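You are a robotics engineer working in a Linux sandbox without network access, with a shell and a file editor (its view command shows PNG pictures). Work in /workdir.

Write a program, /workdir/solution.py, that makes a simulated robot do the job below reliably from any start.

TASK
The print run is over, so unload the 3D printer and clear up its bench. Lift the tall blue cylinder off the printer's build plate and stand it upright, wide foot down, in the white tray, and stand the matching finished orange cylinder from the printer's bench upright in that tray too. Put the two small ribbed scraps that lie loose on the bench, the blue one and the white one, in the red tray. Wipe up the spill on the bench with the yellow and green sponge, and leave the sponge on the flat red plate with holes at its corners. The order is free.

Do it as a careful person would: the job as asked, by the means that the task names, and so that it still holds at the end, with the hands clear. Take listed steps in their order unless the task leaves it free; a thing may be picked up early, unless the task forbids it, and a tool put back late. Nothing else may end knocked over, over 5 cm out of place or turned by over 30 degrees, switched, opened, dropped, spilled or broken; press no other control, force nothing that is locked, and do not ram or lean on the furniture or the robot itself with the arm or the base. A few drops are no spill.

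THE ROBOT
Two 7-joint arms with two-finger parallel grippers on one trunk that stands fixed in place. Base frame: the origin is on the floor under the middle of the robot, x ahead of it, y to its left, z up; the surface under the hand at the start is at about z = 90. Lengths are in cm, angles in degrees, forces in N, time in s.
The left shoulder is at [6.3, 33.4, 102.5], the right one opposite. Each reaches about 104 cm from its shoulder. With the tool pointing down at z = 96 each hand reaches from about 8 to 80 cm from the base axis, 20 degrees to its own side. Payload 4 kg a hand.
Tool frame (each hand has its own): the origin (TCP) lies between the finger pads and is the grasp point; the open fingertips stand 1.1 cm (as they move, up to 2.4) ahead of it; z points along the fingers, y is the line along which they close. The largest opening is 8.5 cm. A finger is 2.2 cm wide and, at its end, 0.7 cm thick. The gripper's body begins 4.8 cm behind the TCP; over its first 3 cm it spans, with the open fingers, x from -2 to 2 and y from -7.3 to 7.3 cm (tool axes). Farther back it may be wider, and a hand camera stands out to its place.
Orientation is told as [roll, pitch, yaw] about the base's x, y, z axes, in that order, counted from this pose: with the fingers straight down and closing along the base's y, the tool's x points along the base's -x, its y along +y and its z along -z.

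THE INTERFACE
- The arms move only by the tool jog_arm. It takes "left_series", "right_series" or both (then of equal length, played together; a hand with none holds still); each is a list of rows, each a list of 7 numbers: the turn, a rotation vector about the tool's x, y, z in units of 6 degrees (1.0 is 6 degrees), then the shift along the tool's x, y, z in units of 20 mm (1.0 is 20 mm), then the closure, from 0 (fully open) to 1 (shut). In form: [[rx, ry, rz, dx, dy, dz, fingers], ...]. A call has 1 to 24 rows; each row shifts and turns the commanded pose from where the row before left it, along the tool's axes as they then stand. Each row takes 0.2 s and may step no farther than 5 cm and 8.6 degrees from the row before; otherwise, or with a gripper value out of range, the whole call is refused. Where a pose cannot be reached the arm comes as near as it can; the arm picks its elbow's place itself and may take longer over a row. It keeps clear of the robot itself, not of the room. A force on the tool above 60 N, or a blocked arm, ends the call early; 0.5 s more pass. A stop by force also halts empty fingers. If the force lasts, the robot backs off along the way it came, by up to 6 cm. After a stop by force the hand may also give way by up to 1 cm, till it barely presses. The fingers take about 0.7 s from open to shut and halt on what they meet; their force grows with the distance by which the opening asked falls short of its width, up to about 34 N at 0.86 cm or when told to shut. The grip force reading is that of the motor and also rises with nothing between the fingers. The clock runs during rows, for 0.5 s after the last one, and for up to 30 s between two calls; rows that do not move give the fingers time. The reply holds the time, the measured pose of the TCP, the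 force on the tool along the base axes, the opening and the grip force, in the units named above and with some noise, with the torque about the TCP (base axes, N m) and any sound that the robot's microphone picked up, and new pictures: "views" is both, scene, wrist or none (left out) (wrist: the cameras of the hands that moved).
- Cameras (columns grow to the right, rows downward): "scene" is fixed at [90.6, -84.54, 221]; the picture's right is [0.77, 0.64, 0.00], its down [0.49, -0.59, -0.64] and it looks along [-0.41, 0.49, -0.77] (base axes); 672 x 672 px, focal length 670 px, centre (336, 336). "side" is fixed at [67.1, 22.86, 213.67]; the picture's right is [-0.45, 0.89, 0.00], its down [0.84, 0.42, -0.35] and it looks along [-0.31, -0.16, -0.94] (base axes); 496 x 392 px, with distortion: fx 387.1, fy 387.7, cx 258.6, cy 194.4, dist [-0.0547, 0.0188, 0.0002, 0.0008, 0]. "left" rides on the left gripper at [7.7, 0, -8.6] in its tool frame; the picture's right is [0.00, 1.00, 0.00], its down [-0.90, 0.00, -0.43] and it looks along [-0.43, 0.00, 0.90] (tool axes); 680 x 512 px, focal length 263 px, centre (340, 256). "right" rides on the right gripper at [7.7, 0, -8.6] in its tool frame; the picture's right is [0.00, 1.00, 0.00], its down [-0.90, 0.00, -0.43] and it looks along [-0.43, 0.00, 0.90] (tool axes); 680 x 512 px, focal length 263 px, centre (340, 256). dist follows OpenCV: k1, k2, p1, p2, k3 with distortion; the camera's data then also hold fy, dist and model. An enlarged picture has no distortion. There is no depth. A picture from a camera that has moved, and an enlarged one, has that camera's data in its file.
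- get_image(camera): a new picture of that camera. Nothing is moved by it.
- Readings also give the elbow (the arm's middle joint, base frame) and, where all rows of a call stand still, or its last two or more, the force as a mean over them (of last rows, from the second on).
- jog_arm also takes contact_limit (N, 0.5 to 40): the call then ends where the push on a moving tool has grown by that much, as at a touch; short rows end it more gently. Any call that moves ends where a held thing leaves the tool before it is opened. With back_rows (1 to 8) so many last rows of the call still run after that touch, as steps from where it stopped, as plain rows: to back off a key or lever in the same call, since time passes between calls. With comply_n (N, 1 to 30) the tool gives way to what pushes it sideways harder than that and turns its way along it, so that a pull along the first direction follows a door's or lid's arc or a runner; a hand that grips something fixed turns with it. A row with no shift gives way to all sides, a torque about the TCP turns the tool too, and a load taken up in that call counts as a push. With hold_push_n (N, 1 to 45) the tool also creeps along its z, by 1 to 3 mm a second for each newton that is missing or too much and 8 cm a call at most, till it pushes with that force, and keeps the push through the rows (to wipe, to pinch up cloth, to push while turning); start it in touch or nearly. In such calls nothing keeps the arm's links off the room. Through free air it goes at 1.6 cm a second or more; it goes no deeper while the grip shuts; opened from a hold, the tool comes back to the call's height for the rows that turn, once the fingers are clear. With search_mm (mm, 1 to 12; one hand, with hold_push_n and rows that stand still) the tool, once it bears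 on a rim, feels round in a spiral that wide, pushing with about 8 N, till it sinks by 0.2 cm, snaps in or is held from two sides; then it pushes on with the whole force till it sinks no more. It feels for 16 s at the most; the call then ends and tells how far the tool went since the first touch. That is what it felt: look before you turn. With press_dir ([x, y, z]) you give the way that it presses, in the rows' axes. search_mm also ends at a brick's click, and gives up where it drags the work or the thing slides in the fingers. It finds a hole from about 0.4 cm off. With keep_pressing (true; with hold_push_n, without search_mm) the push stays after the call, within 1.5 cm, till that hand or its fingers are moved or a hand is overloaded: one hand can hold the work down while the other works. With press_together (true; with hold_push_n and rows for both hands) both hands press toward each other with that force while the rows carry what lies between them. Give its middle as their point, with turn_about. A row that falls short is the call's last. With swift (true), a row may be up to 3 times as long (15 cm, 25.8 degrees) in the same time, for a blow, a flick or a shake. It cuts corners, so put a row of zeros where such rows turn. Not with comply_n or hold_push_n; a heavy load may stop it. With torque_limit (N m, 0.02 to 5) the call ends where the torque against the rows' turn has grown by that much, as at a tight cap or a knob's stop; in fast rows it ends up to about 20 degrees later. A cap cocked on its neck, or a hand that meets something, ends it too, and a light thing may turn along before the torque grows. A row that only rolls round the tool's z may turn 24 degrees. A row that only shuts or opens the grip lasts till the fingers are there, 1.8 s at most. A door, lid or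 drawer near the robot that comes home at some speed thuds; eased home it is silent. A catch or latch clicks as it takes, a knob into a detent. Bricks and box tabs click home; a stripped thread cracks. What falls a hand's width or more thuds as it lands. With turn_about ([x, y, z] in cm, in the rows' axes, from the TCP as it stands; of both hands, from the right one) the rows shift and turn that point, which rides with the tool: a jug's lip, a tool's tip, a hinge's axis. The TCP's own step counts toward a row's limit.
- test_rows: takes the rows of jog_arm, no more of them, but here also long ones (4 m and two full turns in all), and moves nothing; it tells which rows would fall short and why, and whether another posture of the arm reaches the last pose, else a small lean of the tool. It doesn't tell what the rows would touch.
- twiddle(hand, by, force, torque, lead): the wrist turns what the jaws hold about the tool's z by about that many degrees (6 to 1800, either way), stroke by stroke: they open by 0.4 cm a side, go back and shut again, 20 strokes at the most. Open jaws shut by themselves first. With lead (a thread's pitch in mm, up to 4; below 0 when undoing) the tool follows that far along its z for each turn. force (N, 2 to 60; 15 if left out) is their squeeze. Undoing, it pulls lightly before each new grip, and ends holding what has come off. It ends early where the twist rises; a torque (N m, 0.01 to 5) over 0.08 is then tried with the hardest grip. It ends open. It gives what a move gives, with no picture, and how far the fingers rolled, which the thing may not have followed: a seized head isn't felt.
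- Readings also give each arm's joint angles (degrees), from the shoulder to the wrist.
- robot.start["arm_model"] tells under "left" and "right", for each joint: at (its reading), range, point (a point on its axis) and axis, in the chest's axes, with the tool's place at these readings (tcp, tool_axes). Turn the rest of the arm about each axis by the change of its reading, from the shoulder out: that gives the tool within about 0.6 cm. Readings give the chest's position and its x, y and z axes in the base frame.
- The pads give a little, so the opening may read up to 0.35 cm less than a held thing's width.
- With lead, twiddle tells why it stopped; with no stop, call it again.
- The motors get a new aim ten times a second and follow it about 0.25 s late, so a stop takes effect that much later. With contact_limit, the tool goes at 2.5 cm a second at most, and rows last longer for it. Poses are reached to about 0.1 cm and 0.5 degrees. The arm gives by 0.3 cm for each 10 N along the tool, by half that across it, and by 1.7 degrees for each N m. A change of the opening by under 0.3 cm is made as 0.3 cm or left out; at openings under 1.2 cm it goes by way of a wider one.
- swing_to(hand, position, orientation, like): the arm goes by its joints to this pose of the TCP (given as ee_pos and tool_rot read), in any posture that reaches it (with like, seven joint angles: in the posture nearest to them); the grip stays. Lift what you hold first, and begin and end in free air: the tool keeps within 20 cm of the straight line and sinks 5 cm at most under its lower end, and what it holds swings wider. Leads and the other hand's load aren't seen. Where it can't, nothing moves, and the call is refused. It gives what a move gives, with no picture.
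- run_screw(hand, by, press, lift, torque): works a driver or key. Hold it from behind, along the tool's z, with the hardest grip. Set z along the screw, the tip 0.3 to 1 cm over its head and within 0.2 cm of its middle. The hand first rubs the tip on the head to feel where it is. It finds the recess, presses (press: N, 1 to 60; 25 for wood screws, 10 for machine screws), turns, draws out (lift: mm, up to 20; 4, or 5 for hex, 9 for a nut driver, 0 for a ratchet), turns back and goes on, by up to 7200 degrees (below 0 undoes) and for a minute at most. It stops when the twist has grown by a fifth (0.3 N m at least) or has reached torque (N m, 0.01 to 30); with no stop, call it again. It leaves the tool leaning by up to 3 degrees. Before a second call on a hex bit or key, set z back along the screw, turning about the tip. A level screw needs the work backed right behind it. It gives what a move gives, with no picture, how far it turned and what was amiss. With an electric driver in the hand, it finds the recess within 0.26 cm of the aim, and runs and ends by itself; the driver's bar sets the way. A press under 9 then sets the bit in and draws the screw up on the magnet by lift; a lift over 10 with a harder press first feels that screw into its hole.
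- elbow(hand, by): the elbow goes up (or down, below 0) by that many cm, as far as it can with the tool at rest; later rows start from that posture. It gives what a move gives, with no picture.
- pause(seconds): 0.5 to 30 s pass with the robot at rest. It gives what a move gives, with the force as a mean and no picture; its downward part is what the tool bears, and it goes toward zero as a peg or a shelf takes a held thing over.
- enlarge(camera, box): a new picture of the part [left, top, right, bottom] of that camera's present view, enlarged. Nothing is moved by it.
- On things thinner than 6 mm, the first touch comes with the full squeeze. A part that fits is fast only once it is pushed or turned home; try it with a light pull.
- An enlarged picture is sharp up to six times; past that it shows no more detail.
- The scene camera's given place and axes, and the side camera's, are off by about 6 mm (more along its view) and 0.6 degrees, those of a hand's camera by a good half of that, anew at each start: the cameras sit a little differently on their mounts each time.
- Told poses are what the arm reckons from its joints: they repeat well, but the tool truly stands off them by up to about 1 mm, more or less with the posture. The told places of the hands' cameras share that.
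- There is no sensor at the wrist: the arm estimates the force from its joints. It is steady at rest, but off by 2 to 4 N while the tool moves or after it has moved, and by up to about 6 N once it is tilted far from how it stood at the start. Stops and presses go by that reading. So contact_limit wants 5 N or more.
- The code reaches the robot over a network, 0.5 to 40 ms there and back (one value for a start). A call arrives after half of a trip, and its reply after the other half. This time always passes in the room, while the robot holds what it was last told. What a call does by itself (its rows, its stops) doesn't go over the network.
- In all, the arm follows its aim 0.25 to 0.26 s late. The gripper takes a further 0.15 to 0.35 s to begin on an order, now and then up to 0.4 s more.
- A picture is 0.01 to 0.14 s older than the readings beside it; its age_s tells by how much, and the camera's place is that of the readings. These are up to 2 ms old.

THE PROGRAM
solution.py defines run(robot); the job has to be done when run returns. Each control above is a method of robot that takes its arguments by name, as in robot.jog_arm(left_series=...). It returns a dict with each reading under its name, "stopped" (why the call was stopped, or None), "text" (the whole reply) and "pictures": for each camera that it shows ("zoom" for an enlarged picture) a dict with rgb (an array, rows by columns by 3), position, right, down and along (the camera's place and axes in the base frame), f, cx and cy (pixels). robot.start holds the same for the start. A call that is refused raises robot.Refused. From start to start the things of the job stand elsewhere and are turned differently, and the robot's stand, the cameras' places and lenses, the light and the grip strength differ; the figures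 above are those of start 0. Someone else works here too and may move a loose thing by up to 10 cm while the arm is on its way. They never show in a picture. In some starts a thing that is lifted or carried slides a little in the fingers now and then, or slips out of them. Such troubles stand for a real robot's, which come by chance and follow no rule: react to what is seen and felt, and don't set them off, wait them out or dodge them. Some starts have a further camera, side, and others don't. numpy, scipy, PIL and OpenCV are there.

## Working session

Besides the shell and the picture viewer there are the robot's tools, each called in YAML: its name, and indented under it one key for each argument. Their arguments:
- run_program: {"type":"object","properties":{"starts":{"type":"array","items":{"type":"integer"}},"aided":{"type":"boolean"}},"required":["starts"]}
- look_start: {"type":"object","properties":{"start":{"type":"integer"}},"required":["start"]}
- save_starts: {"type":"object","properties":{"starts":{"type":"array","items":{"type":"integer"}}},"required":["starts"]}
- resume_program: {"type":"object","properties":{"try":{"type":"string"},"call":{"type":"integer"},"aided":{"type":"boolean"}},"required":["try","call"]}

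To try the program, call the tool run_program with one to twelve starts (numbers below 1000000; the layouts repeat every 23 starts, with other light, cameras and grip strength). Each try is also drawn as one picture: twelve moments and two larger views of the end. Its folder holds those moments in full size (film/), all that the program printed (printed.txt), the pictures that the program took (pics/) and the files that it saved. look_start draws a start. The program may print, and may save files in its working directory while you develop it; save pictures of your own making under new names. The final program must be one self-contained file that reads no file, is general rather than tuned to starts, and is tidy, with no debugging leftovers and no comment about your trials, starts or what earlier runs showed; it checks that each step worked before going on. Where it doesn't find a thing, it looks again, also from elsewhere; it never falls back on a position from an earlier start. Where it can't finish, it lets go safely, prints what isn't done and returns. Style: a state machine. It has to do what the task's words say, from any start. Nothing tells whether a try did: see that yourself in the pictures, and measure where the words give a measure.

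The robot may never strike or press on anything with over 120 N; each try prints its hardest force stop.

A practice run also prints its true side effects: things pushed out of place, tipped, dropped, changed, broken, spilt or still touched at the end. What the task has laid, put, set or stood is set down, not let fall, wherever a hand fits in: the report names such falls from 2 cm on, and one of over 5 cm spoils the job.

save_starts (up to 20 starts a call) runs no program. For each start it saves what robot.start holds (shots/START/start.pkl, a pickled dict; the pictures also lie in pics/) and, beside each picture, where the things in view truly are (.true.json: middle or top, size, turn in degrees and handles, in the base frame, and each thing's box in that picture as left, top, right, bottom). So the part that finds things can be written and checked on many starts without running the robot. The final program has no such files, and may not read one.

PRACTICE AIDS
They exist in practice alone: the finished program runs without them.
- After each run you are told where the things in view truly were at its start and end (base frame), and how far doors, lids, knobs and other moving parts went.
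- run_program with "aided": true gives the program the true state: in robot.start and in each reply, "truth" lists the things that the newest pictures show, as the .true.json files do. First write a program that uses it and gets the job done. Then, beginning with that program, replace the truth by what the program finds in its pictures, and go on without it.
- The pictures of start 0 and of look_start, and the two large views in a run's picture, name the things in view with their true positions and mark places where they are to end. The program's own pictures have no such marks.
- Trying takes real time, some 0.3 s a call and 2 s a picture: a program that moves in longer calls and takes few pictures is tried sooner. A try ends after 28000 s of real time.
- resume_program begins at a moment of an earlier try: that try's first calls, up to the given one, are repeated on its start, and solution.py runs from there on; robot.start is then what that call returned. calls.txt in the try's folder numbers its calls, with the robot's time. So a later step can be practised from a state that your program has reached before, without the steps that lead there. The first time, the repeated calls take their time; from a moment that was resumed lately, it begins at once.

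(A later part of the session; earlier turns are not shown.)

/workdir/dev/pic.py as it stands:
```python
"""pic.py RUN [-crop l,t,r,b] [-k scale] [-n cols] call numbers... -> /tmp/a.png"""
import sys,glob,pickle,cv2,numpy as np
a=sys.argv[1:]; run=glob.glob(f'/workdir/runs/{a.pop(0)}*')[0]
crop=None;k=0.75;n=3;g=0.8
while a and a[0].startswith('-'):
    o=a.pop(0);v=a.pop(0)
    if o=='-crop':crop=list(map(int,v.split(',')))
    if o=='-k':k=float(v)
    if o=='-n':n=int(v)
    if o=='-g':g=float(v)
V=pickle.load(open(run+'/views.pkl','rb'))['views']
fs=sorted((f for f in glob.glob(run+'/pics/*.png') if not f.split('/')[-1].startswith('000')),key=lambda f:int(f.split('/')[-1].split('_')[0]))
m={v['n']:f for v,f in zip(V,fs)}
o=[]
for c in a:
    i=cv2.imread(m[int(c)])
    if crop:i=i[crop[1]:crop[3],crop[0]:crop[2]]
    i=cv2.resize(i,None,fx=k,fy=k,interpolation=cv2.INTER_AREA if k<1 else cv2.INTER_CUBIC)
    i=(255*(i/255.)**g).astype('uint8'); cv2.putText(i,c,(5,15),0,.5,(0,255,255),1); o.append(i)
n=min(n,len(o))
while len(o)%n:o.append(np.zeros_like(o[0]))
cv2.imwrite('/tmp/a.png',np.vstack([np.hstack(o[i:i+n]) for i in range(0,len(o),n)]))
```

```bash
cd /workdir && cat src/3_finders.py
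```

```text
# ---------------------------------------------------------------------------- finding things

def fallen_cylinder(name, x, y, yaw, z=BENCH, slope=None):
    """A cylinder on its side, with its foot at (x, y) and its stem toward `yaw`."""
    if slope is None:
        slope = -np.degrees(np.arctan2(FOOT_RADIUS - STEM_RADIUS, CYLINDER_HEIGHT - CYLINDER_PROFILE[1][0]))
    axes = spin(yaw) @ Rotation.from_euler("y", 90 - slope, degrees=True).as_matrix()
    return Thing(name, Pose(np.array([x, y, z + FOOT_RADIUS]), axes))


class Patches:
    """The patches of one colour in some views, against which silhouettes are matched."""

    def __init__(self, views, colour, hidden_by=()):
        self.layers = []
        for view in views:
            known = view.clear & ~grow(view.silhouette(hidden_by), 3)
            mask = grow(view.colour(colour), 1 if colour == "blue" else 0) & known
            self.layers.append((view, mask, known, (2 * blur(mask, 1.0) - 1) * known))

    def hearts(self, z, least, most):
        """The places at level z where the colour fills a circle with a radius in that range."""
        for view, mask, _, _ in self.layers:
            for outline in blobs(mask, 40):
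                patch = cv2.fillPoly(np.zeros(view.shape, np.uint8), [outline], 1)
                inside = cv2.distanceTransform(np.pad(patch, 1), cv2.DIST_L2, 3)[1:-1, 1:-1]
                pixels = np.argwhere(inside > 0.5 * inside.max())
                points = view.onto(pixels[:, ::-1], z)
                scales = view.scale(points)
                radii = inside[tuple(pixels.T)] / scales * (scales > 0.7 * scales.max())
                if least < radii.max() < most:
                    yield points[radii > 0.9 * radii.max()].mean(0)

    def showing(self, thing):
        """The layers in which the thing is in sight."""
        silhouettes = [layer[0].silhouette(thing.parts()) for layer in self.layers]
        return [layer for layer, silhouette in zip(self.layers, silhouettes)
                if (silhouette & layer[1]).sum() > max(0.1 * silhouette.sum(), 0.3 * (silhouette & layer[2]).sum(), 15)]

    @staticmethod
    def overlap(thing, layers):
        parts = thing.parts()
        return sum(weights[view.silhouette(parts)].sum() for view, _, _, weights in layers)

    def fit(self, make, start, steps):
        layers = self.showing(make(*start))
        if not layers:
            return make(*start)
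        for scale in (1.0, 0.4):
            start = optimise(lambda q: self.overlap(make(*q), layers), np.array(start), np.array(steps) * scale)
        return make(*start)

    def quality(self, thing, least_seen=0.55):
        """From 0 to 1: how well the colour fills the thing's silhouette and stops at its edge."""
        marks = []
        for view, mask, known, _ in self.showing(thing):
            parts = thing.parts()
            silhouette = view.silhouette(parts)
            whole = area(cv2.convexHull(np.vstack(view.hulls(parts)))[:, 0]) if len(parts) == 1 else \
                sum(area(hull) for hull in view.hulls(parts)) * 0.85
            seen = (silhouette & known).sum()
            if seen > least_seen * whole:
                near = grow(silhouette, min(1.5 * view.scale(thing.middle), 20))
                marks.append((mask & silhouette).sum() / (seen + (mask & near & ~silhouette).sum()))
        return float(np.mean(sorted(marks)[-2:])) if marks else 0.0


def distinct(points, apart):
    kept = []
    for point in points:
        if all(np.linalg.norm(point - other) > apart for other in kept):
            kept.append(point)
    return kept


def best_match(patches, candidates, good_enough, least_seen=0.55):
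    marked = [(patches.quality(thing, least_seen), thing) for thing in candidates]
    mark, thing = max(marked, key=lambda pair: pair[0], default=(0, None))
    LOG.append(mark)
    return thing if mark > good_enough else None

LOG=[]

def find_box(name, views, bench):
    """The red tray, the plate or the sponge."""
    hiding = {PLATE: (RED_TRAY, SPONGE)}.get(name, ())
    patches = Patches(views, COLOUR_OF[name], [part for thing in bench.known(*hiding) for part in thing.parts()])
    _, width, height = SIZE[name]
    for last in bench.known(name, *((SPONGE,) if name == PLATE else ())):
        floor = bench.floor_at(last.middle, name)
        refitted = patches.fit(lambda x, y, turn: flat_thing(name, x, y, 10 * turn, floor),
                               (*last.pose.origin[:2], last.yaw / 10), (0.6, 0.6, 0.4))
        if moved(last, refitted) < 3 and best_match(patches, [refitted], *{PLATE: (0.68, 0.2)}.get(name, (0.8, 0.35))):
            return refitted
    candidates = []
    for heart in distinct(patches.hearts(BENCH + height, 0.1 * width if name == PLATE else 0.33 * width, 0.8 * width), 3):
        if not bench.in_work_area(heart):
            continue
        floor = bench.floor_at(heart, name)

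        def make(x, y, turn):
            return flat_thing(name, x, y, 10 * turn, floor)
        layers = patches.showing(make(*heart[:2], 0)) or patches.layers
        turn = max(np.arange(0, 18, 1.5), key=lambda turn: patches.overlap(make(*heart[:2], turn), layers))
        for quarter in (0, 9) if name == RED_TRAY else (0,):
            candidates.append(patches.fit(make, (*heart[:2], turn + quarter), (1.5, 1.5, 1.0)))
    return best_match(patches, candidates, 0.72)


def find_cylinder(name, views, bench):
    patches = Patches(views, COLOUR_OF[name])
    standing, fallen = [], []
    for last in bench.known(name):
        floor = bench.floor_at(last.middle, name)
        refitted = patches.fit(lambda x, y: flat_thing(name, x, y, 0, floor), last.pose.origin[:2], (0.6, 0.6))
        if moved(last, refitted) < 5 and best_match(patches, [refitted], 0.8, least_seen=0.4):
            return refitted
    for level in (BENCH, BUILD_PLATE):
        for heart in distinct(patches.hearts(level + 2, 1.4, 4.5), 3):
            floor = bench.floor_at(heart, name)
            if abs(floor - level) > 3 or (level == BENCH and not bench.in_work_area(heart)):
                continue
            standing.append(patches.fit(lambda x, y: flat_thing(name, x, y, 0, floor), heart[:2], (1.2, 1.2)))
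            fallen.append((heart, floor))
    if any(patches.quality(thing, least_seen=0.2) > 0.72 for thing in standing):
        return best_match(patches, standing, 0.72)
    candidates = []
    for heart, floor in fallen:
        def make(x, y, turn):
            return fallen_cylinder(name, x, y, 10 * turn, floor)
        starts = [(*(heart - 2 * heading(10 * turn))[:2], turn) for turn in range(0, 36, 2)]
        start = max(starts, key=lambda q: patches.overlap(make(*q), patches.layers))
        candidates.append(patches.fit(make, start, (1.2, 1.2, 1.0)))
    return best_match(patches, candidates, 0.65)


def rim_points(inset):
    """Points along the four sides of the white tray, so far inside its outer edge."""
    length, width, height = SIZE[WHITE_TRAY]
    along = np.linspace(-1, 1, 14)
    x, y = length / 2 - inset, width / 2 - inset
    return np.array([lattice(along * (length / 2 - 2), [side * y], [height]) for side in (1, -1)]
                    + [lattice([side * x], along * (width / 2 - 2), [height]) for side in (1, -1)])


def find_white_tray(views, bench):
    """The white tray shows by its rim, a pale line with darker walls and shadow on both sides."""
    height = SIZE[WHITE_TRAY][2]
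    grid = map_points(BENCH + height)
    pale = [np.minimum(view.grey, 1.5) * (view.saturation < 0.25) for view in views]
    ridges, seen = np.zeros(grid.shape[:2], np.float32), np.zeros(grid.shape[:2], np.float32)
    for view, image in zip(views, pale):
        flat, clear = view.sample(image, grid), view.sees(grid)
        ridge = cv2.morphologyEx(flat, cv2.MORPH_TOPHAT, disc(2)) * (flat > 0.6)
        ridges += np.minimum(ridge, 0.15) * clear
        seen += clear
    ridges = blur(ridges / np.maximum(seen, 1), 0.8) * bench.in_work_area(grid)
    peaks = []
    for yaw in range(0, 180, 4):
        kernel = np.zeros((61, 61), np.float32)
        corners = lattice((-1, 1), (-1, 1), [0])[[0, 1, 3, 2]] * (np.array(SIZE[WHITE_TRAY]) - TRAY_RIM) / 2
        cv2.polylines(kernel, [np.round((corners @ spin(yaw).T)[:, 1::-1] * 32 + 480).astype(np.int32)], True, 1.0, shift=4)
        response = cv2.filter2D(ridges, -1, kernel / kernel.sum(), borderType=cv2.BORDER_CONSTANT)
        row, column = np.unravel_index(response.argmax(), response.shape)
        peaks.append((response.max(), MAP_X[row], MAP_Y[column], yaw / 10))
    bands = np.array([rim_points(inset) for inset in (-0.3, TRAY_RIM / 2, TRAY_RIM + 0.3)])

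    def ridge_along_rim(q, steps):
        points = flat_thing(WHITE_TRAY, q[0], q[1], 10 * q[2]).pose.outward(bands).reshape(3, -1, 3)
        total = count = 0
        for view, image, clear in steps:
            outer, rim, inner = view.sample(image, points)
            weight = (view.sample(clear, points).min(0) > 0.99) * view.scale(points[1])
            total, count = total + weight * np.clip(2 * rim - outer - inner, -0.3, 0.6), count + weight
        return total.reshape(4, -1), count.reshape(4, -1)

    layers = [(view, image.astype(np.float32), view.clear.astype(np.float32)) for view, image in zip(views, pale)]
    q = optimise(lambda q: ridge_along_rim(q, layers)[0].sum(), np.array(max(peaks)[1:]), (0.3, 0.3, 0.15))
    total, count = ridge_along_rim(q, layers)
    in_sight, on_rim = count > 0, total > 0.06 * count
    LOG.append((round(max(peaks)[0],3),in_sight.mean().round(2), (on_rim.sum() / max(in_sight.sum(),1)).round(2), on_rim.sum(1)))
    if in_sight.mean() < 0.5 or on_rim.sum() < 0.7 * in_sight.sum() or np.sort(on_rim.sum(1))[1] < 4:
        return None
    return flat_thing(WHITE_TRAY, q[0], q[1], 10 * q[2])


def grown_outline(outline, by):
    spokes = outline - outline.mean(0)
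    return outline + by * spokes / np.maximum(np.linalg.norm(spokes, axis=1, keepdims=True), 1e-6)


def local_ground(image, size):
    """The median of an image, with values from 0 to 1, over a window around each pixel."""
    coarse = np.clip(image * 255, 0, 255).astype(np.uint8)
    return cv2.medianBlur(coarse, int(np.clip(size, 15, 151)) | 1).astype(np.float32) / 255


def tray_floor(view, tray, inset):
    """The pixels that show the tray's floor, short of a strip along the walls."""
    length, width, height = SIZE[tray.name]
    corners = lattice((-1, 1), (-1, 1), [0]) * (length / 2 - inset, width / 2 - inset, 0)
    mouth = lattice((-1, 1), (-1, 1), [1]) * (length / 2 - TRAY_RIM, width / 2 - TRAY_RIM, height)
    return view.silhouette([tray.pose.outward(corners + 0.8 * UP)]) & view.silhouette([tray.pose.outward(mouth)])


def white_patches(view, bench):
    """White plastic is a little bluer than the bench; in the white tray its ribs give it away."""
    scale = float(view.scale(view.onto(view.centre - (0, 80), BENCH)))
    pale = (view.saturation < 0.27) & (view.value > 0.3) & view.clear
    blueness = 0.5 + (view.rgb[..., 2] - view.rgb[..., 0]) / (view.grey + 0.05)
    ground = local_ground(np.where(pale & (np.abs(blueness - 0.5) < 0.15), blueness, 0.5), 9 * scale)
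    mask = (blur(blueness, max(0.8, 0.08 * scale)) > ground + 0.03) & ~grow(view.saturation > 0.4, 0.35 * scale)
    for tray in bench.known(WHITE_TRAY):
        rough = np.abs(view.grey / 2 - local_ground(view.grey / 2, 5 * scale)) > 0.06
        mask = np.where(view.silhouette(tray.parts()), rough & tray_floor(view, tray, 2.2), mask)
    for tray in bench.known(RED_TRAY):
        mask |= tray_floor(view, tray, TRAY_WALL) & ~grow(view.colour("blue"), 0.3 * scale)
    mask = cv2.morphologyEx((mask & pale).astype(np.uint8), cv2.MORPH_CLOSE, disc(0.2 * scale))
    return cv2.morphologyEx(mask, cv2.MORPH_OPEN, disc(0.2 * scale)) > 0


def find_scrap(name, views, bench):
    """The scrap, with its outline from the view that shows it best. Glare can make the blue one look white."""
    marked = scrap_like(name, views, bench, pale=False) if name == BLUE_SCRAP else []
    if not marked:
        marked = [(mark, scrap) for mark, scrap in scrap_like(name, views, bench, pale=True)
                  if any(moved(blue, scrap) < 1.3 for blue in bench.known(BLUE_SCRAP)) == (name == BLUE_SCRAP)]
    LOG.append([(round(m,1),t.middle[:2].round(),round(area(t.outline),1)) for m,t in marked])
    return max(marked, key=lambda pair: pair[0], default=(0, None))[1]


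def scrap_like(name, views, bench, pale):
    """All pale or all blue patches of a scrap's size, each as (mark, scrap)."""
    marked = []
    for view in views:
        mask = white_patches(view, bench) if pale else view.colour("blue")
        accounted = grow(view.silhouette([part for thing in bench.known(*PARTS) if thing.name != name
                                          for part in thing.parts()]), 4)
        for pixels in blobs(mask, 15):
            floor = bench.floor_at(view.onto(pixels.mean(0), BENCH + 0.5), name)
            outline = view.onto(cv2.convexHull(pixels)[:, 0], floor + 0.5)
            (x, y), sides, yaw = cv2.minAreaRect(outline[:, :2].astype(np.float32))
            scrap = flat_thing(name, x, y, yaw + 90 * (sides[1] > sides[0]), floor)
            if not (bench.in_work_area(scrap.middle) and 1.0 < area(outline) < 9 and max(sides) < 4.6):
                continue
            patch = cv2.fillPoly(np.zeros(view.shape, np.uint8), [pixels], 1) > 0
            scale = view.scale(scrap.middle)
            around = grow(patch, min(1.3 * scale, 30)) & ~grow(patch, min(0.4 * scale, 10))
            if not view.sees(grown_outline(outline, 0.3)).all():
                continue
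            plain = (((view.saturation < 0.2) & (view.value > 0.5) & ~mask) | accounted)[around & view.clear].mean()
            red, green, _ = view.rgb[patch].mean(0)
            white = (view.saturation[patch] < 0.27).mean() > 0.8 and (red < green + 0.01 or floor > BENCH)
            ribbed = view.grey[patch].std() > 0.04 * view.grey[patch].mean()
            whole = area(outline) > 2.2 and min(sides) > 1.3 and patch.sum() > 0.75 * area(cv2.convexHull(pixels)[:, 0])
            if pale and not (white and ribbed and whole and plain > 0.9):
                continue
            scrap.outline = outline
            marked.append((np.log(scale) + plain - 1.5 * abs(np.log(area(outline) / 4.8)), scrap))
    return marked


def find_spill(views, bench):
    """A smooth amber patch that lies flat on the bench."""
    marked = []
    for view in views:
        for pixels in blobs(view.colour("amber"), 60):
            outline = view.onto(cv2.convexHull(pixels)[:, 0], BENCH)
            core = cv2.erode(cv2.fillPoly(np.zeros(view.shape, np.uint8), [pixels], 1), disc(3)) > 0
            if not (bench.in_work_area(outline).all() and 10 < area(outline) < 200 and core.any()):
                continue
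            hue, saturation, value = (np.median(channel[core]) for channel in (view.hue, view.saturation, view.value))
            grain = np.median(np.abs(blur(view.grey, 1) - blur(view.grey, 3))[core]) / value
            if 26 < hue < 38 and 0.36 < saturation < 0.68 and value > 0.62 and grain < 0.014:
                spill = flat_thing(SPILL, *outline.mean(0)[:2])
                spill.outline = outline
                marked.append((area(outline) * view.scale(spill.middle) ** 0.25, spill))
    return max(marked, key=lambda pair: pair[0], default=(0, None))[1]


def find_printer(views):
    """The printer shows by its green button, with an orange one beside it and a red one beyond and below."""
    marked = []
    for view in views:
        for pixels in blobs(view.colour("green"), 20):
            button = view.onto(cv2.convexHull(pixels)[:, 0], PRINT_BUTTON[2]).mean(0)
            for _ in range(3):
                rays = view.rays(cv2.convexHull(pixels)[:, 0])
                face = view.camera.origin + rays * (button[0] - view.camera.origin[0]) / np.maximum(rays[:, :1], 1e-3)
                button = view.onto(view.project((face.min(0) + face.max(0)) / 2), PRINT_BUTTON[2])
            _, width, height = np.ptp(face, axis=0)
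            if not (1.9 < width < 3.6 and 1.2 < height < 3.2 and view.sees(face).all()):
                continue
            spots = lattice([0], (-0.8, 0, 0.8), (-0.55, 0.55))
            warm = (view.hue > -15) & (view.hue < 32) & (view.saturation > 0.4) & (view.value > 0.2)
            heat, stop = (view.sample(warm, button + spots + at).mean() for at in ((0, -3.2, 0), (0, -6.4, -2.8)))
            LOG.append(np.round([width,height,heat,stop],2))
            if heat > 0.5 and stop > 0.5:
                marked.append((view.scale(button), flat_thing(PRINTER, *(button - PRINT_BUTTON)[:2], 0, 0)))
    return max(marked, key=lambda pair: pair[0], default=(0, None))[1]


def find_in_hand(view, thing):
    """Where a held thing is now: it can only slide between the pads and swivel about their axis."""
    in_tool = view.tool.inverse() @ thing.pose

    def make(x, z, turn):
        slip = Pose(np.array([x, 0, z]), Rotation.from_euler("y", 10 * turn, degrees=True).as_matrix())
        return Thing(thing.name, view.tool @ slip @ in_tool)
    glossy_tip = [thing.pose.outward(ring(1.8, CYLINDER_HEIGHT - 0.4))] if thing.name in CYLINDERS else []
    patches = Patches([view], COLOUR_OF[thing.name], glossy_tip)
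    fitted = patches.fit(make, (0, 0, 0), (0.5, 0.5, 0.4))
    before, after = (patches.quality(guess, least_seen=0.1) for guess in (thing, fitted))
    LOG.append((before,after))
    if after < 0.55:
        return None
    return fitted if after > before + 0.08 else thing


def find_litter(view, tray, apart_from):
    """Blocks around whatever lies in the red tray, apart from the given scraps."""
    scale = float(view.scale(tray.middle))
    ribs = blur(np.abs(blur(view.grey, 0.6) - blur(view.grey, 0.15 * scale)), 0.2 * scale)
    mask = cv2.morphologyEx((ribs > 0.019 * blur(view.grey, 1.5 * scale)).astype(np.uint8), cv2.MORPH_CLOSE, disc(0.3 * scale))
    mask = (cv2.erode(mask, disc(0.25 * scale)) > 0) & tray_floor(view, tray, 1.6) & view.clear
    mask &= ~grow(view.silhouette([scrap.outline for scrap in apart_from]), 0.35 * scale)
    mask = cv2.morphologyEx(mask.astype(np.uint8), cv2.MORPH_OPEN, disc(0.25 * scale))
    outlines = [view.onto(pixels, BENCH + 1) for pixels in blobs(mask)]
    return [block_around(outline, BENCH + 1.5) for outline in outlines if 0.8 < area(outline) < 30]


def block_around(points, top):
    (x, y), sides, yaw = cv2.minAreaRect(points[:, :2].astype(np.float32))
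    return Block(np.array([x, y]), yaw, np.array(sides) / 2, BENCH, top, 0.2)


def spill_remains(view, spill):
    """The points of the spill's place that are still stained, and the share of the place that was seen."""
    outline = grown_outline(spill.outline, 2.0)
    points = points_within(outline, 0.4)
    warmth = blur((view.rgb[..., 0] - view.rgb[..., 2]) / (view.grey + 0.05), 1.5)
    around = grown_outline(spill.outline, 3.0)
    usual = np.median(view.sample(warmth, np.vstack([around, points])))
    amber = (view.hue > 18) & (view.hue < 45) & (view.saturation < 0.7) & (view.value > 0.5)
    stained = cv2.morphologyEx((amber & (warmth > min(usual, 0.05) + 0.07)).astype(np.uint8), cv2.MORPH_OPEN, disc(2))
    seen = view.sees(points)
    LOG.append(np.percentile(view.sample(warmth, points)[seen]-usual,[50,90,99,100]) if seen.any() else None)
    return points[seen & (view.sample(stained, points) > 0.5)], view.sees(points_within(spill.outline, 0.4)).mean()


def points_within(outline, step):
    polygon = cv2.convexHull(outline[:, :2].astype(np.float32))
    low, high = outline.min(0), outline.max(0)
    grid = lattice(np.arange(low[0], high[0] + step, step), np.arange(low[1], high[1] + step, step), [BENCH])
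    return grid[[cv2.pointPolygonTest(polygon, (x, y), False) >= 0 for x, y, _ in grid]]


class Bench:
    """What is known about the bench and the things on it."""

    def __init__(self):
        self.things = {}
        self.bare = np.zeros((len(MAP_X), len(MAP_Y)), bool)
        self.strange = np.zeros_like(self.bare)
        self.clutter, self.litter = [], []

    def known(self, *names):
        return [self.things[name] for name in names if name in self.things]

    def in_work_area(self, points):
        front = self.things[PRINTER].pose.origin[0] + PRINTER_FRONT if PRINTER in self.things else 55
        return (points[..., 0] > MAP_X[0]) & (points[..., 0] < front + 2)

    def floor_at(self, point, name):
        """The height at which the named thing would rest at that place."""
        for printer in self.known(PRINTER):
            if name in CYLINDERS and np.abs(point - printer.pose.origin)[:2].max() < 10:
                return BUILD_PLATE
        for under in self.known(*TRAYS, PLATE) if name not in (*TRAYS, PLATE) else ():
            if under.depth_in(point) > 0:
                return BENCH + (SIZE[PLATE][2] if under.name == PLATE else TRAY_FLOOR)
        return BENCH

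    def find(self, name, views):
        if name == PRINTER:
            return find_printer(views)
        if name == WHITE_TRAY:
            return find_white_tray(views, self)
        if name == SPILL:
            return find_spill(views, self)
        return (find_cylinder if name in CYLINDERS else find_scrap if name in SCRAPS else find_box)(name, views, self)

    def locate(self, name, views):
        """Look for a thing in the views and note where it is."""
        thing = self.find(name, views)
        if thing is not None:
            self.things[name] = thing
        return thing

    def note_moves(self, view, but):
        """Take in bulky things that this view shows to be somewhere else than they were."""
        for old in self.known(RED_TRAY, SPONGE, PLATE, WHITE_TRAY, *CYLINDERS):
            in_sight = view.sees(old.middle[None])[0] and view.scale(old.middle) > 5
            if old.name not in but and in_sight and self.in_work_area(old.middle):
                new = self.find(old.name, [view])
                if new is not None and 1.5 < np.linalg.norm(new.middle - old.middle) < 16:
                    self.things[old.name] = new

    def note_ground(self, view):
        """Map where the bench is bare, and put blocks around things that are no part of the job."""
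        grid = map_points(BENCH)
        parts = [part for thing in self.known(*PARTS) for part in thing.parts()]
        accounted = grow(view.silhouette(parts + [spill.outline for spill in self.known(SPILL)]), 7)
        plain = (view.saturation < 0.2) & (view.value > 0.5)
        steep = np.linalg.norm(grid - view.camera.origin, axis=-1) < 1.8 * (view.camera.origin[2] - BENCH)
        seen = view.sees(grid) & steep & (view.sample(accounted, grid) < 0.5)
        self.bare |= seen & (view.sample(plain, grid) > 0.5)
        self.strange |= seen & (view.sample(plain, grid) <= 0.5)
        left = self.strange & ~self.bare & self.in_work_area(grid + (4, 0, 0))
        for printer in self.known(PRINTER):
            left &= clearance(grid[..., None, :], printer.blocks()) > 2.5
        left = cv2.morphologyEx(left.astype(np.uint8), cv2.MORPH_OPEN, disc(1))
        outlines = [grid[pixels[:, 1], pixels[:, 0]] for pixels in blobs(left, 6)]
        on_bench = grow(self.bare, 2)
        self.clutter = [block_around(outline, BENCH + 6.5) for outline, pixels in zip(outlines, blobs(left, 6))
                        if area(outline) < 150 and on_bench[pixels[:, 1], pixels[:, 0]].mean() > 0.3]

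    def blocks(self, *but):
        """Everything that is in the way, apart from the named things."""
        blocks = [block for thing in self.things.values() if thing.name not in but for block in thing.blocks()]
        own = [thing.pose.origin for thing in self.known(*but)]
        clutter = [block for block in self.clutter if all(block.distance(point + 0.5 * UP) > 0 for point in own)]
        return blocks + clutter + self.litter

    def ways_into_the_open(self, scrap):
        """Shifts that slide the scrap over the bench, those with the most room around them first."""
        blocks, marked = self.blocks(scrap.name), []
        for way in 7 * ring(1, 0, 24):
            track = scrap.middle + np.linspace(0.2, 1, 9)[:, None] * way
            rooms = clearance(track[:, None], blocks, 7)
            on_bench = self.bare[np.abs(MAP_X - track[-1, 0]).argmin(), np.abs(MAP_Y - track[-1, 1]).argmin()]
            if rooms.min() > 1.4 and on_bench:
                marked.append((rooms.sum(), way))
        return [way for _, way in sorted(marked, key=lambda pair: -pair[0])]

    def bare_spots(self, radius):
        """Places on the bench with nothing on them within that radius."""
        free = cv2.erode(cv2.morphologyEx(self.bare.astype(np.uint8), cv2.MORPH_CLOSE, disc(1)), disc(2 * radius))
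        spots = map_points(BENCH)[::6, ::6][free[::6, ::6] > 0]
        spots = spots[self.in_work_area(spots + (radius + 2, 0, 0))]
        covers = [block_around(thing.parts()[0], BENCH + 1) for thing in self.known(*TRAYS, PLATE)]
        covers += [block_around(spill.outline, BENCH + 1) for spill in self.known(SPILL)]
        return spots[clearance(spots[:, None], self.blocks() + covers, radius + 1) > radius]
```

```bash
cd /workdir && grep -n "clutter\|place\|CARRY\|grasp" runs/020_start10/log.txt | cut -c1-260 | tail -50
```

```text
27:  clutter [([51.0, 27.0], [1.1, 0.7]), ([50.0, -37.0], [2.6, 1.4]), ([51.0, 60.0], [3.9, 5.5])]
32:  clutter now [([51.0, 27.0], [1.0, 1.0]), ([50.0, -38.0], [3.0, 1.0]), ([51.0, 60.0], [4.0, 5.0])]
36:  clutter now [([51.0, 27.0], [1.0, 1.0]), ([50.0, -38.0], [3.0, 1.0]), ([51.0, 60.0], [4.0, 5.0]), ([13.0, -41.0], [4.0, 1.0]), ([10.0, -28.0], [1.0, 2.0])]
39:  grasp right [ 25.36 -62.08  92.58 237.16   0.     0.  ] open 4.17 room 3.0 0.2s
60:  grasp right [ 19.84 -63.49  92.58 216.48   0.     0.  ] open 4.28 room 3.0 0.2s
66:== CARRY white scrap call 61 cpu 5
67:  place ([40.0, 10.1, 93.4, 207.9, 0.0, 0.0], 0.78, 0.2) 0.1s
85:  clutter now [([51.0, 27.0], [1.0, 1.0]), ([50.0, -37.0], [3.0, 1.0]), ([51.0, 60.0], [4.0, 5.0]), ([39.0, 4.0], [1.0, 5.0]), ([13.0, -41.0], [4.0, 1.0]), ([10.0, -28.0], [1.0, 1.0])]
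88:  grasp right [ 29.44  -7.95  92.58 212.52   0.     0.  ] open 4.0 room 3.0 6.2s
94:== CARRY blue scrap call 89 cpu 12
95:  place ([36.5, 10.8, 93.4, 124.4, 0.0, 0.0], 0.69, 1.8) 1.0s
113:  clutter now [([51.0, 27.0], [1.0, 1.0]), ([50.0, -37.0], [3.0, 1.0]), ([51.0, 60.0], [4.0, 5.0]), ([37.0, 18.0], [1.0, 0.0]), ([39.0, 4.0], [1.0, 5.0]), ([13.0, -41.0], [4.0, 1.0]), ([10.0, -28.0], [1.0, 1.0])]
118:  grasp left [ 22.95  36.53  93.   150.97   0.     0.  ] open 8.5 room 3.0 0.3s
136:== CARRY sponge call 140 cpu 15
137:  place ([23.0, 19.0, 93.1, 196.7, -0.2, -0.0], 3.0, 11.1) 0.2s
152:  clutter now [([50.0, -37.0], [3.0, 1.0]), ([51.0, 60.0], [4.0, 5.0]), ([37.0, 18.0], [1.0, 0.0]), ([39.0, 4.0], [1.0, 5.0]), ([13.0, -41.0], [4.0, 1.0]), ([10.0, -28.0], [1.0, 1.0])]
157:  grasp left [ 23.02  19.24  93.   196.8    0.     0.  ] open 8.5 room 3.0 0.9s
165:== CARRY sponge call 167 cpu 17
166:  place ([23.1, 19.0, 93.1, 196.5, 0.0, -0.2], 3.0, 10.8) 0.2s
185:  grasp left [ 23.16  19.28  93.   196.     0.     0.  ] open 8.5 room 3.0 0.9s
193:== CARRY sponge call 194 cpu 19
194:  place ([23.0, 19.0, 93.1, 197.0, 0.1, -0.0], 3.0, 10.8) 0.2s
209:  clutter now [([50.0, -37.0], [3.0, 1.0]), ([51.0, 60.0], [4.0, 5.0]), ([37.0, 18.0], [1.0, 1.0]), ([39.0, 4.0], [1.0, 5.0]), ([13.0, -41.0], [4.0, 1.0]), ([10.0, -27.0], [1.0, 2.0])]
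215:  grasp left [ 77.71   2.78 109.8   37.11  86.     0.  ] open 7.0 room 1.38 1.8s
223:== CARRY blue cylinder call 237 cpu 22
224:  place ([42.2, -21.4, 100.9, 84.8, 85.8, 0.2], 1.13, 1.9) 0.4s
237:  clutter now [([50.0, -37.0], [3.0, 1.0]), ([51.0, 60.0], [4.0, 5.0]), ([37.0, 18.0], [1.0, 1.0]), ([39.0, 4.0], [1.0, 5.0]), ([13.0, -41.0], [4.0, 1.0])]
242:  clutter now [([50.0, -37.0], [3.0, 1.0]), ([51.0, 60.0], [4.0, 5.0]), ([37.0, 18.0], [1.0, 1.0]), ([37.0, 4.0], [1.0, 3.0]), ([13.0, -41.0], [4.0, 1.0])]
248:  grasp right [ 20.11 -47.92 100.6  302.83   0.     0.  ] open 7.5 room 3.0 0.5s
256:== CARRY orange cylinder call 277 cpu 24
257:  place ([31.1, -21.0, 101.0, 298.9, 0.1, -0.2], 2.69, 0.0) 0.2s
269:  clutter now [([50.0, -37.0], [3.0, 1.0]), ([51.0, 60.0], [4.0, 5.0]), ([37.0, 18.0], [1.0, 1.0]), ([13.0, -41.0], [4.0, 1.0])]
278:  grasp left [ 23.08  18.95  93.   196.85   0.     0.  ] open 8.5 room 3.0 0.9s
286:== CARRY sponge call 306 cpu 26
288:  place ([23.0, 19.0, 93.1, 197.8, 0.1, 0.3], 3.0, 10.8) 0.2s
307:  grasp left [ 23.18  19.17  93.   197.38   0.     0.  ] open 8.5 room 3.0 0.9s
315:== CARRY sponge call 334 cpu 28
316:  place ([23.1, 19.0, 93.1, 199.1, 0.4, 0.3], 3.0, 10.8) 0.2s
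335:  grasp left [ 23.19  19.14  93.   197.59   0.     0.  ] open 8.5 room 3.0 1.0s
343:== CARRY sponge call 361 cpu 30
344:  place ([23.1, 19.0, 93.1, 196.9, 0.2, -0.1], 3.0, 10.8) 0.2s
364:  grasp left [ 23.06  19.25  93.   195.56   0.     0.  ] open 8.5 room 3.0 0.9s
372:== CARRY sponge call 395 cpu 32
373:  place ([23.1, 19.0, 93.2, 196.9, 0.1, -0.1], 3.0, 10.8) 0.2s
393:  grasp left [ 23.1   19.18  93.   196.94   0.     0.  ] open 8.5 room 3.0 0.8s
401:== CARRY sponge call 429 cpu 34
402:  place ([23.0, 19.0, 93.1, 196.6, 0.4, -0.2], 3.0, 10.8) 0.2s
422:  grasp left [ 23.33  19.18  93.   195.54   0.     0.  ] open 8.5 room 3.0 0.8s
430:== CARRY sponge call 459 cpu 36
431:  place ([23.1, 19.0, 93.1, 196.9, -0.1, -0.1], 3.0, 10.7) 0.2s
```

```bash
cd /workdir && sed -n 96,118p runs/020_start10/log.txt | cut -c1-200; cat src/1_shapes.py | sed -n 1,296p
```

```text
 look 093_right [37, 11, 97, 124, 0, 0] w 1.4 j [55, 34, 0, 73, 0, 73, -55]
  find red tray [40.1   9.94 90.  ] yaw 168 | [(0.92)]
== SET_DOWN blue scrap call 93 cpu 13
  feel left 0.09 [36.46 10.77 94.54]
  feel left 0.11 [36.57 10.74 93.31]
  fingers 2.6 2.56
== CHECK blue scrap call 97 cpu 13
  UNTWIST right [-9, -1, 46, 71, 1, 109, -56] [ 22.99 -57.87 124.05]
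 look 104_left [40, 12, 110, 53, 0, 0] w 8.52 j [29, 12, -4, 83, 1, 86, 128]
  find blue scrap [36.32 10.55 90.38] yaw 12 area 3.7 | [[((2.9), ([36., 11.]), 3.7)]]
  litter [([43.1, 5.5], [1.0, 1.5]), ([39.9, 11.9], [3.4, 1.5])]
== CHOOSE blue scrap call 104 cpu 13
== FIND sponge call 104 cpu 13
 look 107_left [27, 9, 112, 51, 0, 0] w 8.52 j [37, 1, -13, 92, 1, 87, 130]
  find spill [23.63  7.78 90.  ] yaw 0 area 46.9 | []
 look 110_left [40, 26, 114, 52, 0, 0] w 8.52 j [16, 5, 6, 84, 0, 91, 129]
  find red plate [37.58 23.86 90.  ] yaw -7 | [(0.98)]
  clutter now [([51.0, 27.0], [1.0, 1.0]), ([50.0, -37.0], [3.0, 1.0]), ([51.0, 60.0], [4.0, 5.0]), ([37.0, 18.0], [1.0, 0.0]), ([39.0, 4.0], [1.0, 5.0]), ([13.0, -41.0], [4.0, 1.0]), ([10.0, -28.0], 
 look 113_left [23, 40, 113, 58, 0, 0] w 8.52 j [3, -19, 15, 105, 5, 93, 112]
  find sponge [22.95 36.53 90.  ] yaw 161 | [(0.94)]
== REACH sponge call 113 cpu 14
  fingers 8.5 8.52
  grasp left [ 22.95  36.53  93.   150.97   0.     0.  ] open 8.5 room 3.0 0.3s
"""Unload the 3D printer and clear up its bench.

The job is a state machine (class Job). It finds everything with the hand cameras, looks
again just before each grasp and each set-down, and checks the outcome of every step.
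Lengths are in cm and angles in degrees, in the base frame unless said otherwise.
"""
import copy
import heapq
import itertools
from collections import Counter
from contextlib import suppress
from dataclasses import dataclass, replace
from enum import Enum, auto
from functools import lru_cache

import cv2
import numpy as np
from scipy import ndimage
from scipy.optimize import minimize
from scipy.spatial.transform import Rotation

BENCH = 90.0
UP = np.array([0.0, 0.0, 1.0])
FINGERS_DOWN = np.diag([-1.0, 1.0, -1.0])
SIDE = {"left": 1, "right": -1}
FULLY_OPEN = 8.5

BLUE_CYLINDER, ORANGE_CYLINDER = "blue cylinder", "orange cylinder"
BLUE_SCRAP, WHITE_SCRAP = "blue scrap", "white scrap"
WHITE_TRAY, RED_TRAY, PLATE = "white tray", "red tray", "red plate"
SPONGE, SPILL, PRINTER = "sponge", "spill", "printer"
CYLINDERS = (BLUE_CYLINDER, ORANGE_CYLINDER)
SCRAPS = (BLUE_SCRAP, WHITE_SCRAP)
TRAYS = (WHITE_TRAY, RED_TRAY)

SIZE = {WHITE_TRAY: (24.8, 16.8, 3.0), RED_TRAY: (15.7, 13.7, 3.5), PLATE: (12.0, 8.5, 1.8),
        SPONGE: (9.0, 6.0, 3.2), BLUE_SCRAP: (2.7, 2.0, 0.9), WHITE_SCRAP: (2.9, 2.1, 0.9)}
TRAY_RIM, TRAY_WALL, TRAY_FLOOR = 0.75, 1.2, 0.38
CYLINDER_HEIGHT, FOOT_RADIUS, STEM_RADIUS = 13.6, 3.05, 1.5
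CYLINDER_PROFILE = ((0.0, FOOT_RADIUS), (1.2, FOOT_RADIUS), (5.1, STEM_RADIUS),
                    (CYLINDER_HEIGHT, STEM_RADIUS))

# The printer, measured from the middle of its build plate: (x from, x to, y from, y to, bottom, top).
BUILD_PLATE = 99.3
PRINTER_FRONT = -20.7
PRINT_BUTTON = np.array([-21.4, -24.8, 105.2])
PRINTER_PARTS = {
    "sill": (-20.7, 20, -15.0, 21.2, 90, 94.4),
    "rail": (-28.1, 20, -5.6, 5.6, 90, 97.7),
    "bed": (-6.0, 10, -9.0, 9.0, 90, BUILD_PLATE - 0.5),
    "left post": (-20.7, 20, 18.0, 21.2, 90, 132),
    "right post": (-20.7, 20, -18.0, -13.5, 90, 132),
    "left drive": (-14.0, 20, 12.0, 21.2, 90, 132),
    "right drive": (-14.0, 20, -18.0, -8.5, 90, 132),
    "gantry": (-20.7, 20, -18.0, 21.2, 117, 132),
    "control box": (-21.3, 20, -34.0, -14.6, 90, 113),
    "buttons": (-22.5, -20, -33.0, -22.5, 93.5, 107),
    "socket": (-23.3, -20, -32.5, -28.3, 93.5, 96),
    "things to its left": (-18.0, 20, 21.2, 90.0, 90, 114),
    "things to its right": (-18.0, 20, -110.0, -34.0, 90, 110),
}


class Setback(Exception):
    """A step did not work out as planned."""


# ---------------------------------------------------------------------------- geometry

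def unit(vector):
    return np.asarray(vector, float) / max(np.linalg.norm(vector), 1e-9)


def heading(yaw):
    return np.array([np.cos(np.radians(yaw)), np.sin(np.radians(yaw)), 0.0])


def bearing(vector):
    return float(np.degrees(np.arctan2(vector[1], vector[0])))


def spin(yaw):
    return np.column_stack([heading(yaw), heading(yaw + 90), UP])


def tip_over(lean):
    """The rotation that swings a plumb line toward `lean` (x, y) by the length of `lean`."""
    return Rotation.from_rotvec([lean[1], -lean[0], 0.0], degrees=True).as_matrix()


def attitude(yaw, lean=(0.0, 0.0)):
    """Tool axes: fingers down, turned by `yaw`, then swung toward `lean`."""
    return tip_over(lean) @ spin(yaw) @ FINGERS_DOWN


def turn_between(axes, other):
    """The rotation vector, in degrees and in the first axes, that leads to the other ones."""
    return Rotation.from_matrix(axes.T @ other).as_rotvec(degrees=True)


def angle_between(axes, other):
    return float(np.degrees(np.arccos(np.clip((np.sum(axes * other) - 1) / 2, -1, 1))))


def lattice(*axes):
    return np.array(list(itertools.product(*axes)), float)


def ring(radius, z, count=16):
    return np.array([radius * heading(yaw) + z * UP for yaw in np.arange(count) * 360 / count])


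def optimise(score, start, steps):
    """The parameters near `start` with the highest score."""
    simplex = np.vstack([start, start + np.diag(steps)])
    options = {"initial_simplex": simplex, "xatol": 0.02, "fatol": np.inf, "maxfev": 300}
    return minimize(lambda q: -score(q), start, method="Nelder-Mead", options=options).x


@dataclass(eq=False)
class Pose:
    origin: np.ndarray
    axes: np.ndarray

    def outward(self, points):
        return np.asarray(points) @ self.axes.T + self.origin

    def inward(self, points):
        return (np.asarray(points) - self.origin) @ self.axes

    def shifted(self, shift):
        return Pose(self.origin + shift, self.axes)

    def __matmul__(self, other):
        return Pose(self.outward(other.origin), self.axes @ other.axes)

    def inverse(self):
        return Pose(self.inward(np.zeros(3)), self.axes.T)


@dataclass(eq=False)
class Block:
    """An upright obstacle: a rectangle, grown by `radius`, between two heights."""
    centre: np.ndarray
    yaw: float
    half: tuple
    bottom: float
    top: float
    radius: float = 0.0

    def __post_init__(self):
        self.axes = spin(self.yaw)[:2, :2]
        reach = np.abs(self.axes) @ self.half + self.radius
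        self.bounds = (*(self.centre[:2] - reach), self.bottom, *(self.centre[:2] + reach), self.top)

    def distance(self, points):
        local = np.abs((points[..., :2] - self.centre[:2]) @ self.axes) - self.half
        flat = np.linalg.norm(np.maximum(local, 0), axis=-1) + np.minimum(local.max(-1), 0) - self.radius
        height = np.maximum(points[..., 2] - self.top, self.bottom - points[..., 2])
        apart = np.hypot(np.maximum(flat, 0), np.maximum(height, 0))
        return apart + np.minimum(np.maximum(flat, height), 0)


def clearance(points, blocks, enough=4.0):
    """The least distance of a set of points (or of each of several sets) from the blocks."""
    least = np.full(points.shape[:-2], float(enough))
    cloud = points.reshape(-1, 3)
    low, high = cloud.min(0) - enough, cloud.max(0) + enough
    for block in blocks:
        if all(block.bounds[i] < high[i] and block.bounds[i + 3] > low[i] for i in range(3)):
            least = np.minimum(least, block.distance(points).min(-1))
    return least


@dataclass(eq=False)
class Thing:
    """Something that was seen. Its pose is that of the middle of its underside."""
    name: str
    pose: Pose
    outline: np.ndarray = None

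    @property
    def yaw(self):
        return bearing(self.pose.axes[:, 0])

    @property
    def upright(self):
        return self.pose.axes[2, 2] > np.cos(np.radians(10))

    @property
    def middle(self):
        height = CYLINDER_HEIGHT if self.name in CYLINDERS else SIZE.get(self.name, (0, 0, 0))[2]
        return self.pose.outward(UP * height / 2)

    def parts(self):
        """The corner points of the convex parts that make up the thing."""
        return [self.pose.outward(part) for part in PARTS[self.name]]

    def skin(self):
        """Points all over the thing's surface."""
        if self.name in CYLINDERS:
            heights = np.linspace(0, CYLINDER_HEIGHT, 9)
            radii = np.interp(heights, *zip(*CYLINDER_PROFILE))
            return self.pose.outward(np.vstack([ring(r, z, 12) for r, z in zip(radii, heights)]))
        steps = np.linspace(-0.5, 0.5, 5)
        return self.pose.outward(lattice(steps, steps, (0, 1)) * SIZE[self.name])

    def depth_in(self, point):
        """How far `point` lies inside the thing's rectangle, seen from above."""
        return float(np.min(np.array(SIZE[self.name][:2]) / 2 - np.abs(self.pose.inward(point)[:2])))

    def blocks(self):
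        origin, yaw = self.pose.origin, self.yaw
        if self.name == SPILL:
            return []
        if self.name == PRINTER:
            return [Block(origin + [(x0 + x1) / 2, (y0 + y1) / 2, 0], 0, ((x1 - x0) / 2, (y1 - y0) / 2), z0, z1)
                    for x0, x1, y0, y1, z0, z1 in PRINTER_PARTS.values()]
        if self.name in CYLINDERS and self.upright:
            return [Block(origin, 0, (0, 0), origin[2], origin[2] + height, radius)
                    for height, radius in ((3.5, FOOT_RADIUS), (5.5, 2.3), (CYLINDER_HEIGHT, STEM_RADIUS))]
        if self.name in CYLINDERS:
            beads = [(self.pose.outward(UP * height), radius)
                     for height, radius in ((1.5, 3.4), (4.5, 2.2), (7, 1.8), (9.5, 1.8), (12, 1.9))]
            return [Block(bead, 0, (0, 0), BENCH, bead[2] + radius, radius) for bead, radius in beads]
        length, width, height = SIZE[self.name]
        top = origin[2] + height
        if self.name not in TRAYS:
            return [Block(origin, yaw, (length / 2, width / 2), origin[2], top)]
        x, y, wall = (length - TRAY_WALL) / 2, (width - TRAY_WALL) / 2, TRAY_WALL / 2
        return [Block(self.pose.outward(at), yaw, half, BENCH, top) for sign in (1, -1)
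                for at, half in (((sign * x, 0, 0), (wall, width / 2)), ((0, sign * y, 0), (length / 2, wall)))]


def rounded_box(size, corner=0.1, taper=0.0):
    """The corner points of a box that is narrower by `taper` all round at its bottom."""
    arc = np.array([corner * heading(yaw) for yaw in range(15, 360, 30)])
    return np.vstack([arc + np.sign(arc) * (np.array(size) / 2 - corner - inset) + z * UP
                      for inset, z in ((taper, 0), (0, size[2]))])


PARTS = {name: [rounded_box(size, *{RED_TRAY: (1.6, 1.0), SPONGE: (0.6,)}.get(name, ()))]
         for name, size in SIZE.items()}
PARTS.update({name: [np.vstack([ring(r, z) for z, r in CYLINDER_PROFILE[:3]]),
                     np.vstack([ring(r, z) for z, r in CYLINDER_PROFILE[2:]])] for name in CYLINDERS})


def flat_thing(name, x, y, yaw=0.0, z=BENCH):
    return Thing(name, Pose(np.array([x, y, z], float), spin(yaw)))


def moved(old, new):
    """How far any part of a thing is from where it was, as far as its shape lets one tell."""
    if old.name in SCRAPS:
        return float(np.linalg.norm(new.middle - old.middle))
    if old.name in CYLINDERS:
        ends = [np.zeros(3), CYLINDER_HEIGHT * UP]
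        return float(np.linalg.norm(new.pose.outward(ends) - old.pose.outward(ends), axis=1).max())
    turn = np.radians((new.yaw - old.yaw + 90) % 180 - 90)
    return float(np.linalg.norm((new.middle - old.middle)[:2]) + abs(turn) * SIZE[old.name][1] / 2)


def fingertip(width):
    """How far the fingertips stand ahead of the TCP at this opening."""
    return float(np.sqrt(5.715 ** 2 - (width / 2 - 0.5) ** 2) - 3.28)


def finger_parts(width):
    """The corner points of the convex parts of both fingers and the palm, in the tool frame."""
    tip, gap = fingertip(width), width / 2
    pad = lattice((-1.1, 1.1), (gap, gap + 0.7), (tip, tip - 3.75))
    back = lattice((-0.8, 0.8), (gap + 0.7, gap + 1.4), (tip - 0.6, tip - 3.75))
    joint = lattice((-1.6, 1.6), (gap + 0.3, gap + 2.6), (tip - 4.3,))
    knuckle = lattice((-2.0, 2.0), (1.0, 6.3 + gap / 4.25), (-7.0, -9.0))
    finger = [np.vstack([pad, back]), np.vstack([back[1::2], joint]), np.vstack([joint, knuckle])]
    palm = np.vstack([lattice((-1.2, 1.2), (-3.2, 3.2), (-4.8,)), lattice((-3.2, 3.2), (-3.8, 3.8), (-7.5,))])
    return finger + [part * (1, -1, 1) for part in finger] + [palm]


@lru_cache(maxsize=None)
def hand_cloud(width):
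    """Points all over the hand, its camera and the wrist, in the tool frame."""
    tip, gap = fingertip(width), width / 2
    knuckle = 6.3 + gap / 4.25
    depths, inner, outer, half = zip((-9, 0, knuckle, 2), (-7, 0, knuckle, 2), (tip - 4.3, gap, gap + 2.6, 1.7),
                                     (tip - 3.2, gap, gap + 1.6, 1.1), (tip - 0.6, gap, gap + 1.4, 1),
                                     (tip, gap, gap + 0.7, 1))
    finger = np.vstack([lattice(np.array([-1, 0, 1]) * np.interp(z, depths, half),
                                (np.interp(z, depths, inner), np.interp(z, depths, outer)), [z])
                        for z in (tip, *np.linspace(tip - 0.6, -9, 12))])
    body = [ring(3.9, z, 12) for z in np.arange(-7.5, -24, -2.5)] + [ring(5.0, z, 12) for z in (-26, -30, -35)]
    camera = [(x, y, z) for x, z in ((9.9, -10.6), (8.8, -8.4), (6.6, -9.4), (7.7, -11.7)) for y in (-1.3, 1.3)]
    fittings = [lattice([-5], (-1.5, 1.5), (-8.3, -12)), lattice((3, 5.5, 8), (-4.6, -2, 0, 2, 4.6), (-14.3, -16.5))]
    return np.vstack([finger, finger * (1, -1, 1), *body, camera, *fittings])
```

```bash
cd /workdir && python3 dev/pic.py 020_start10 -n 2 110 113
```

```text
(no output)
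```

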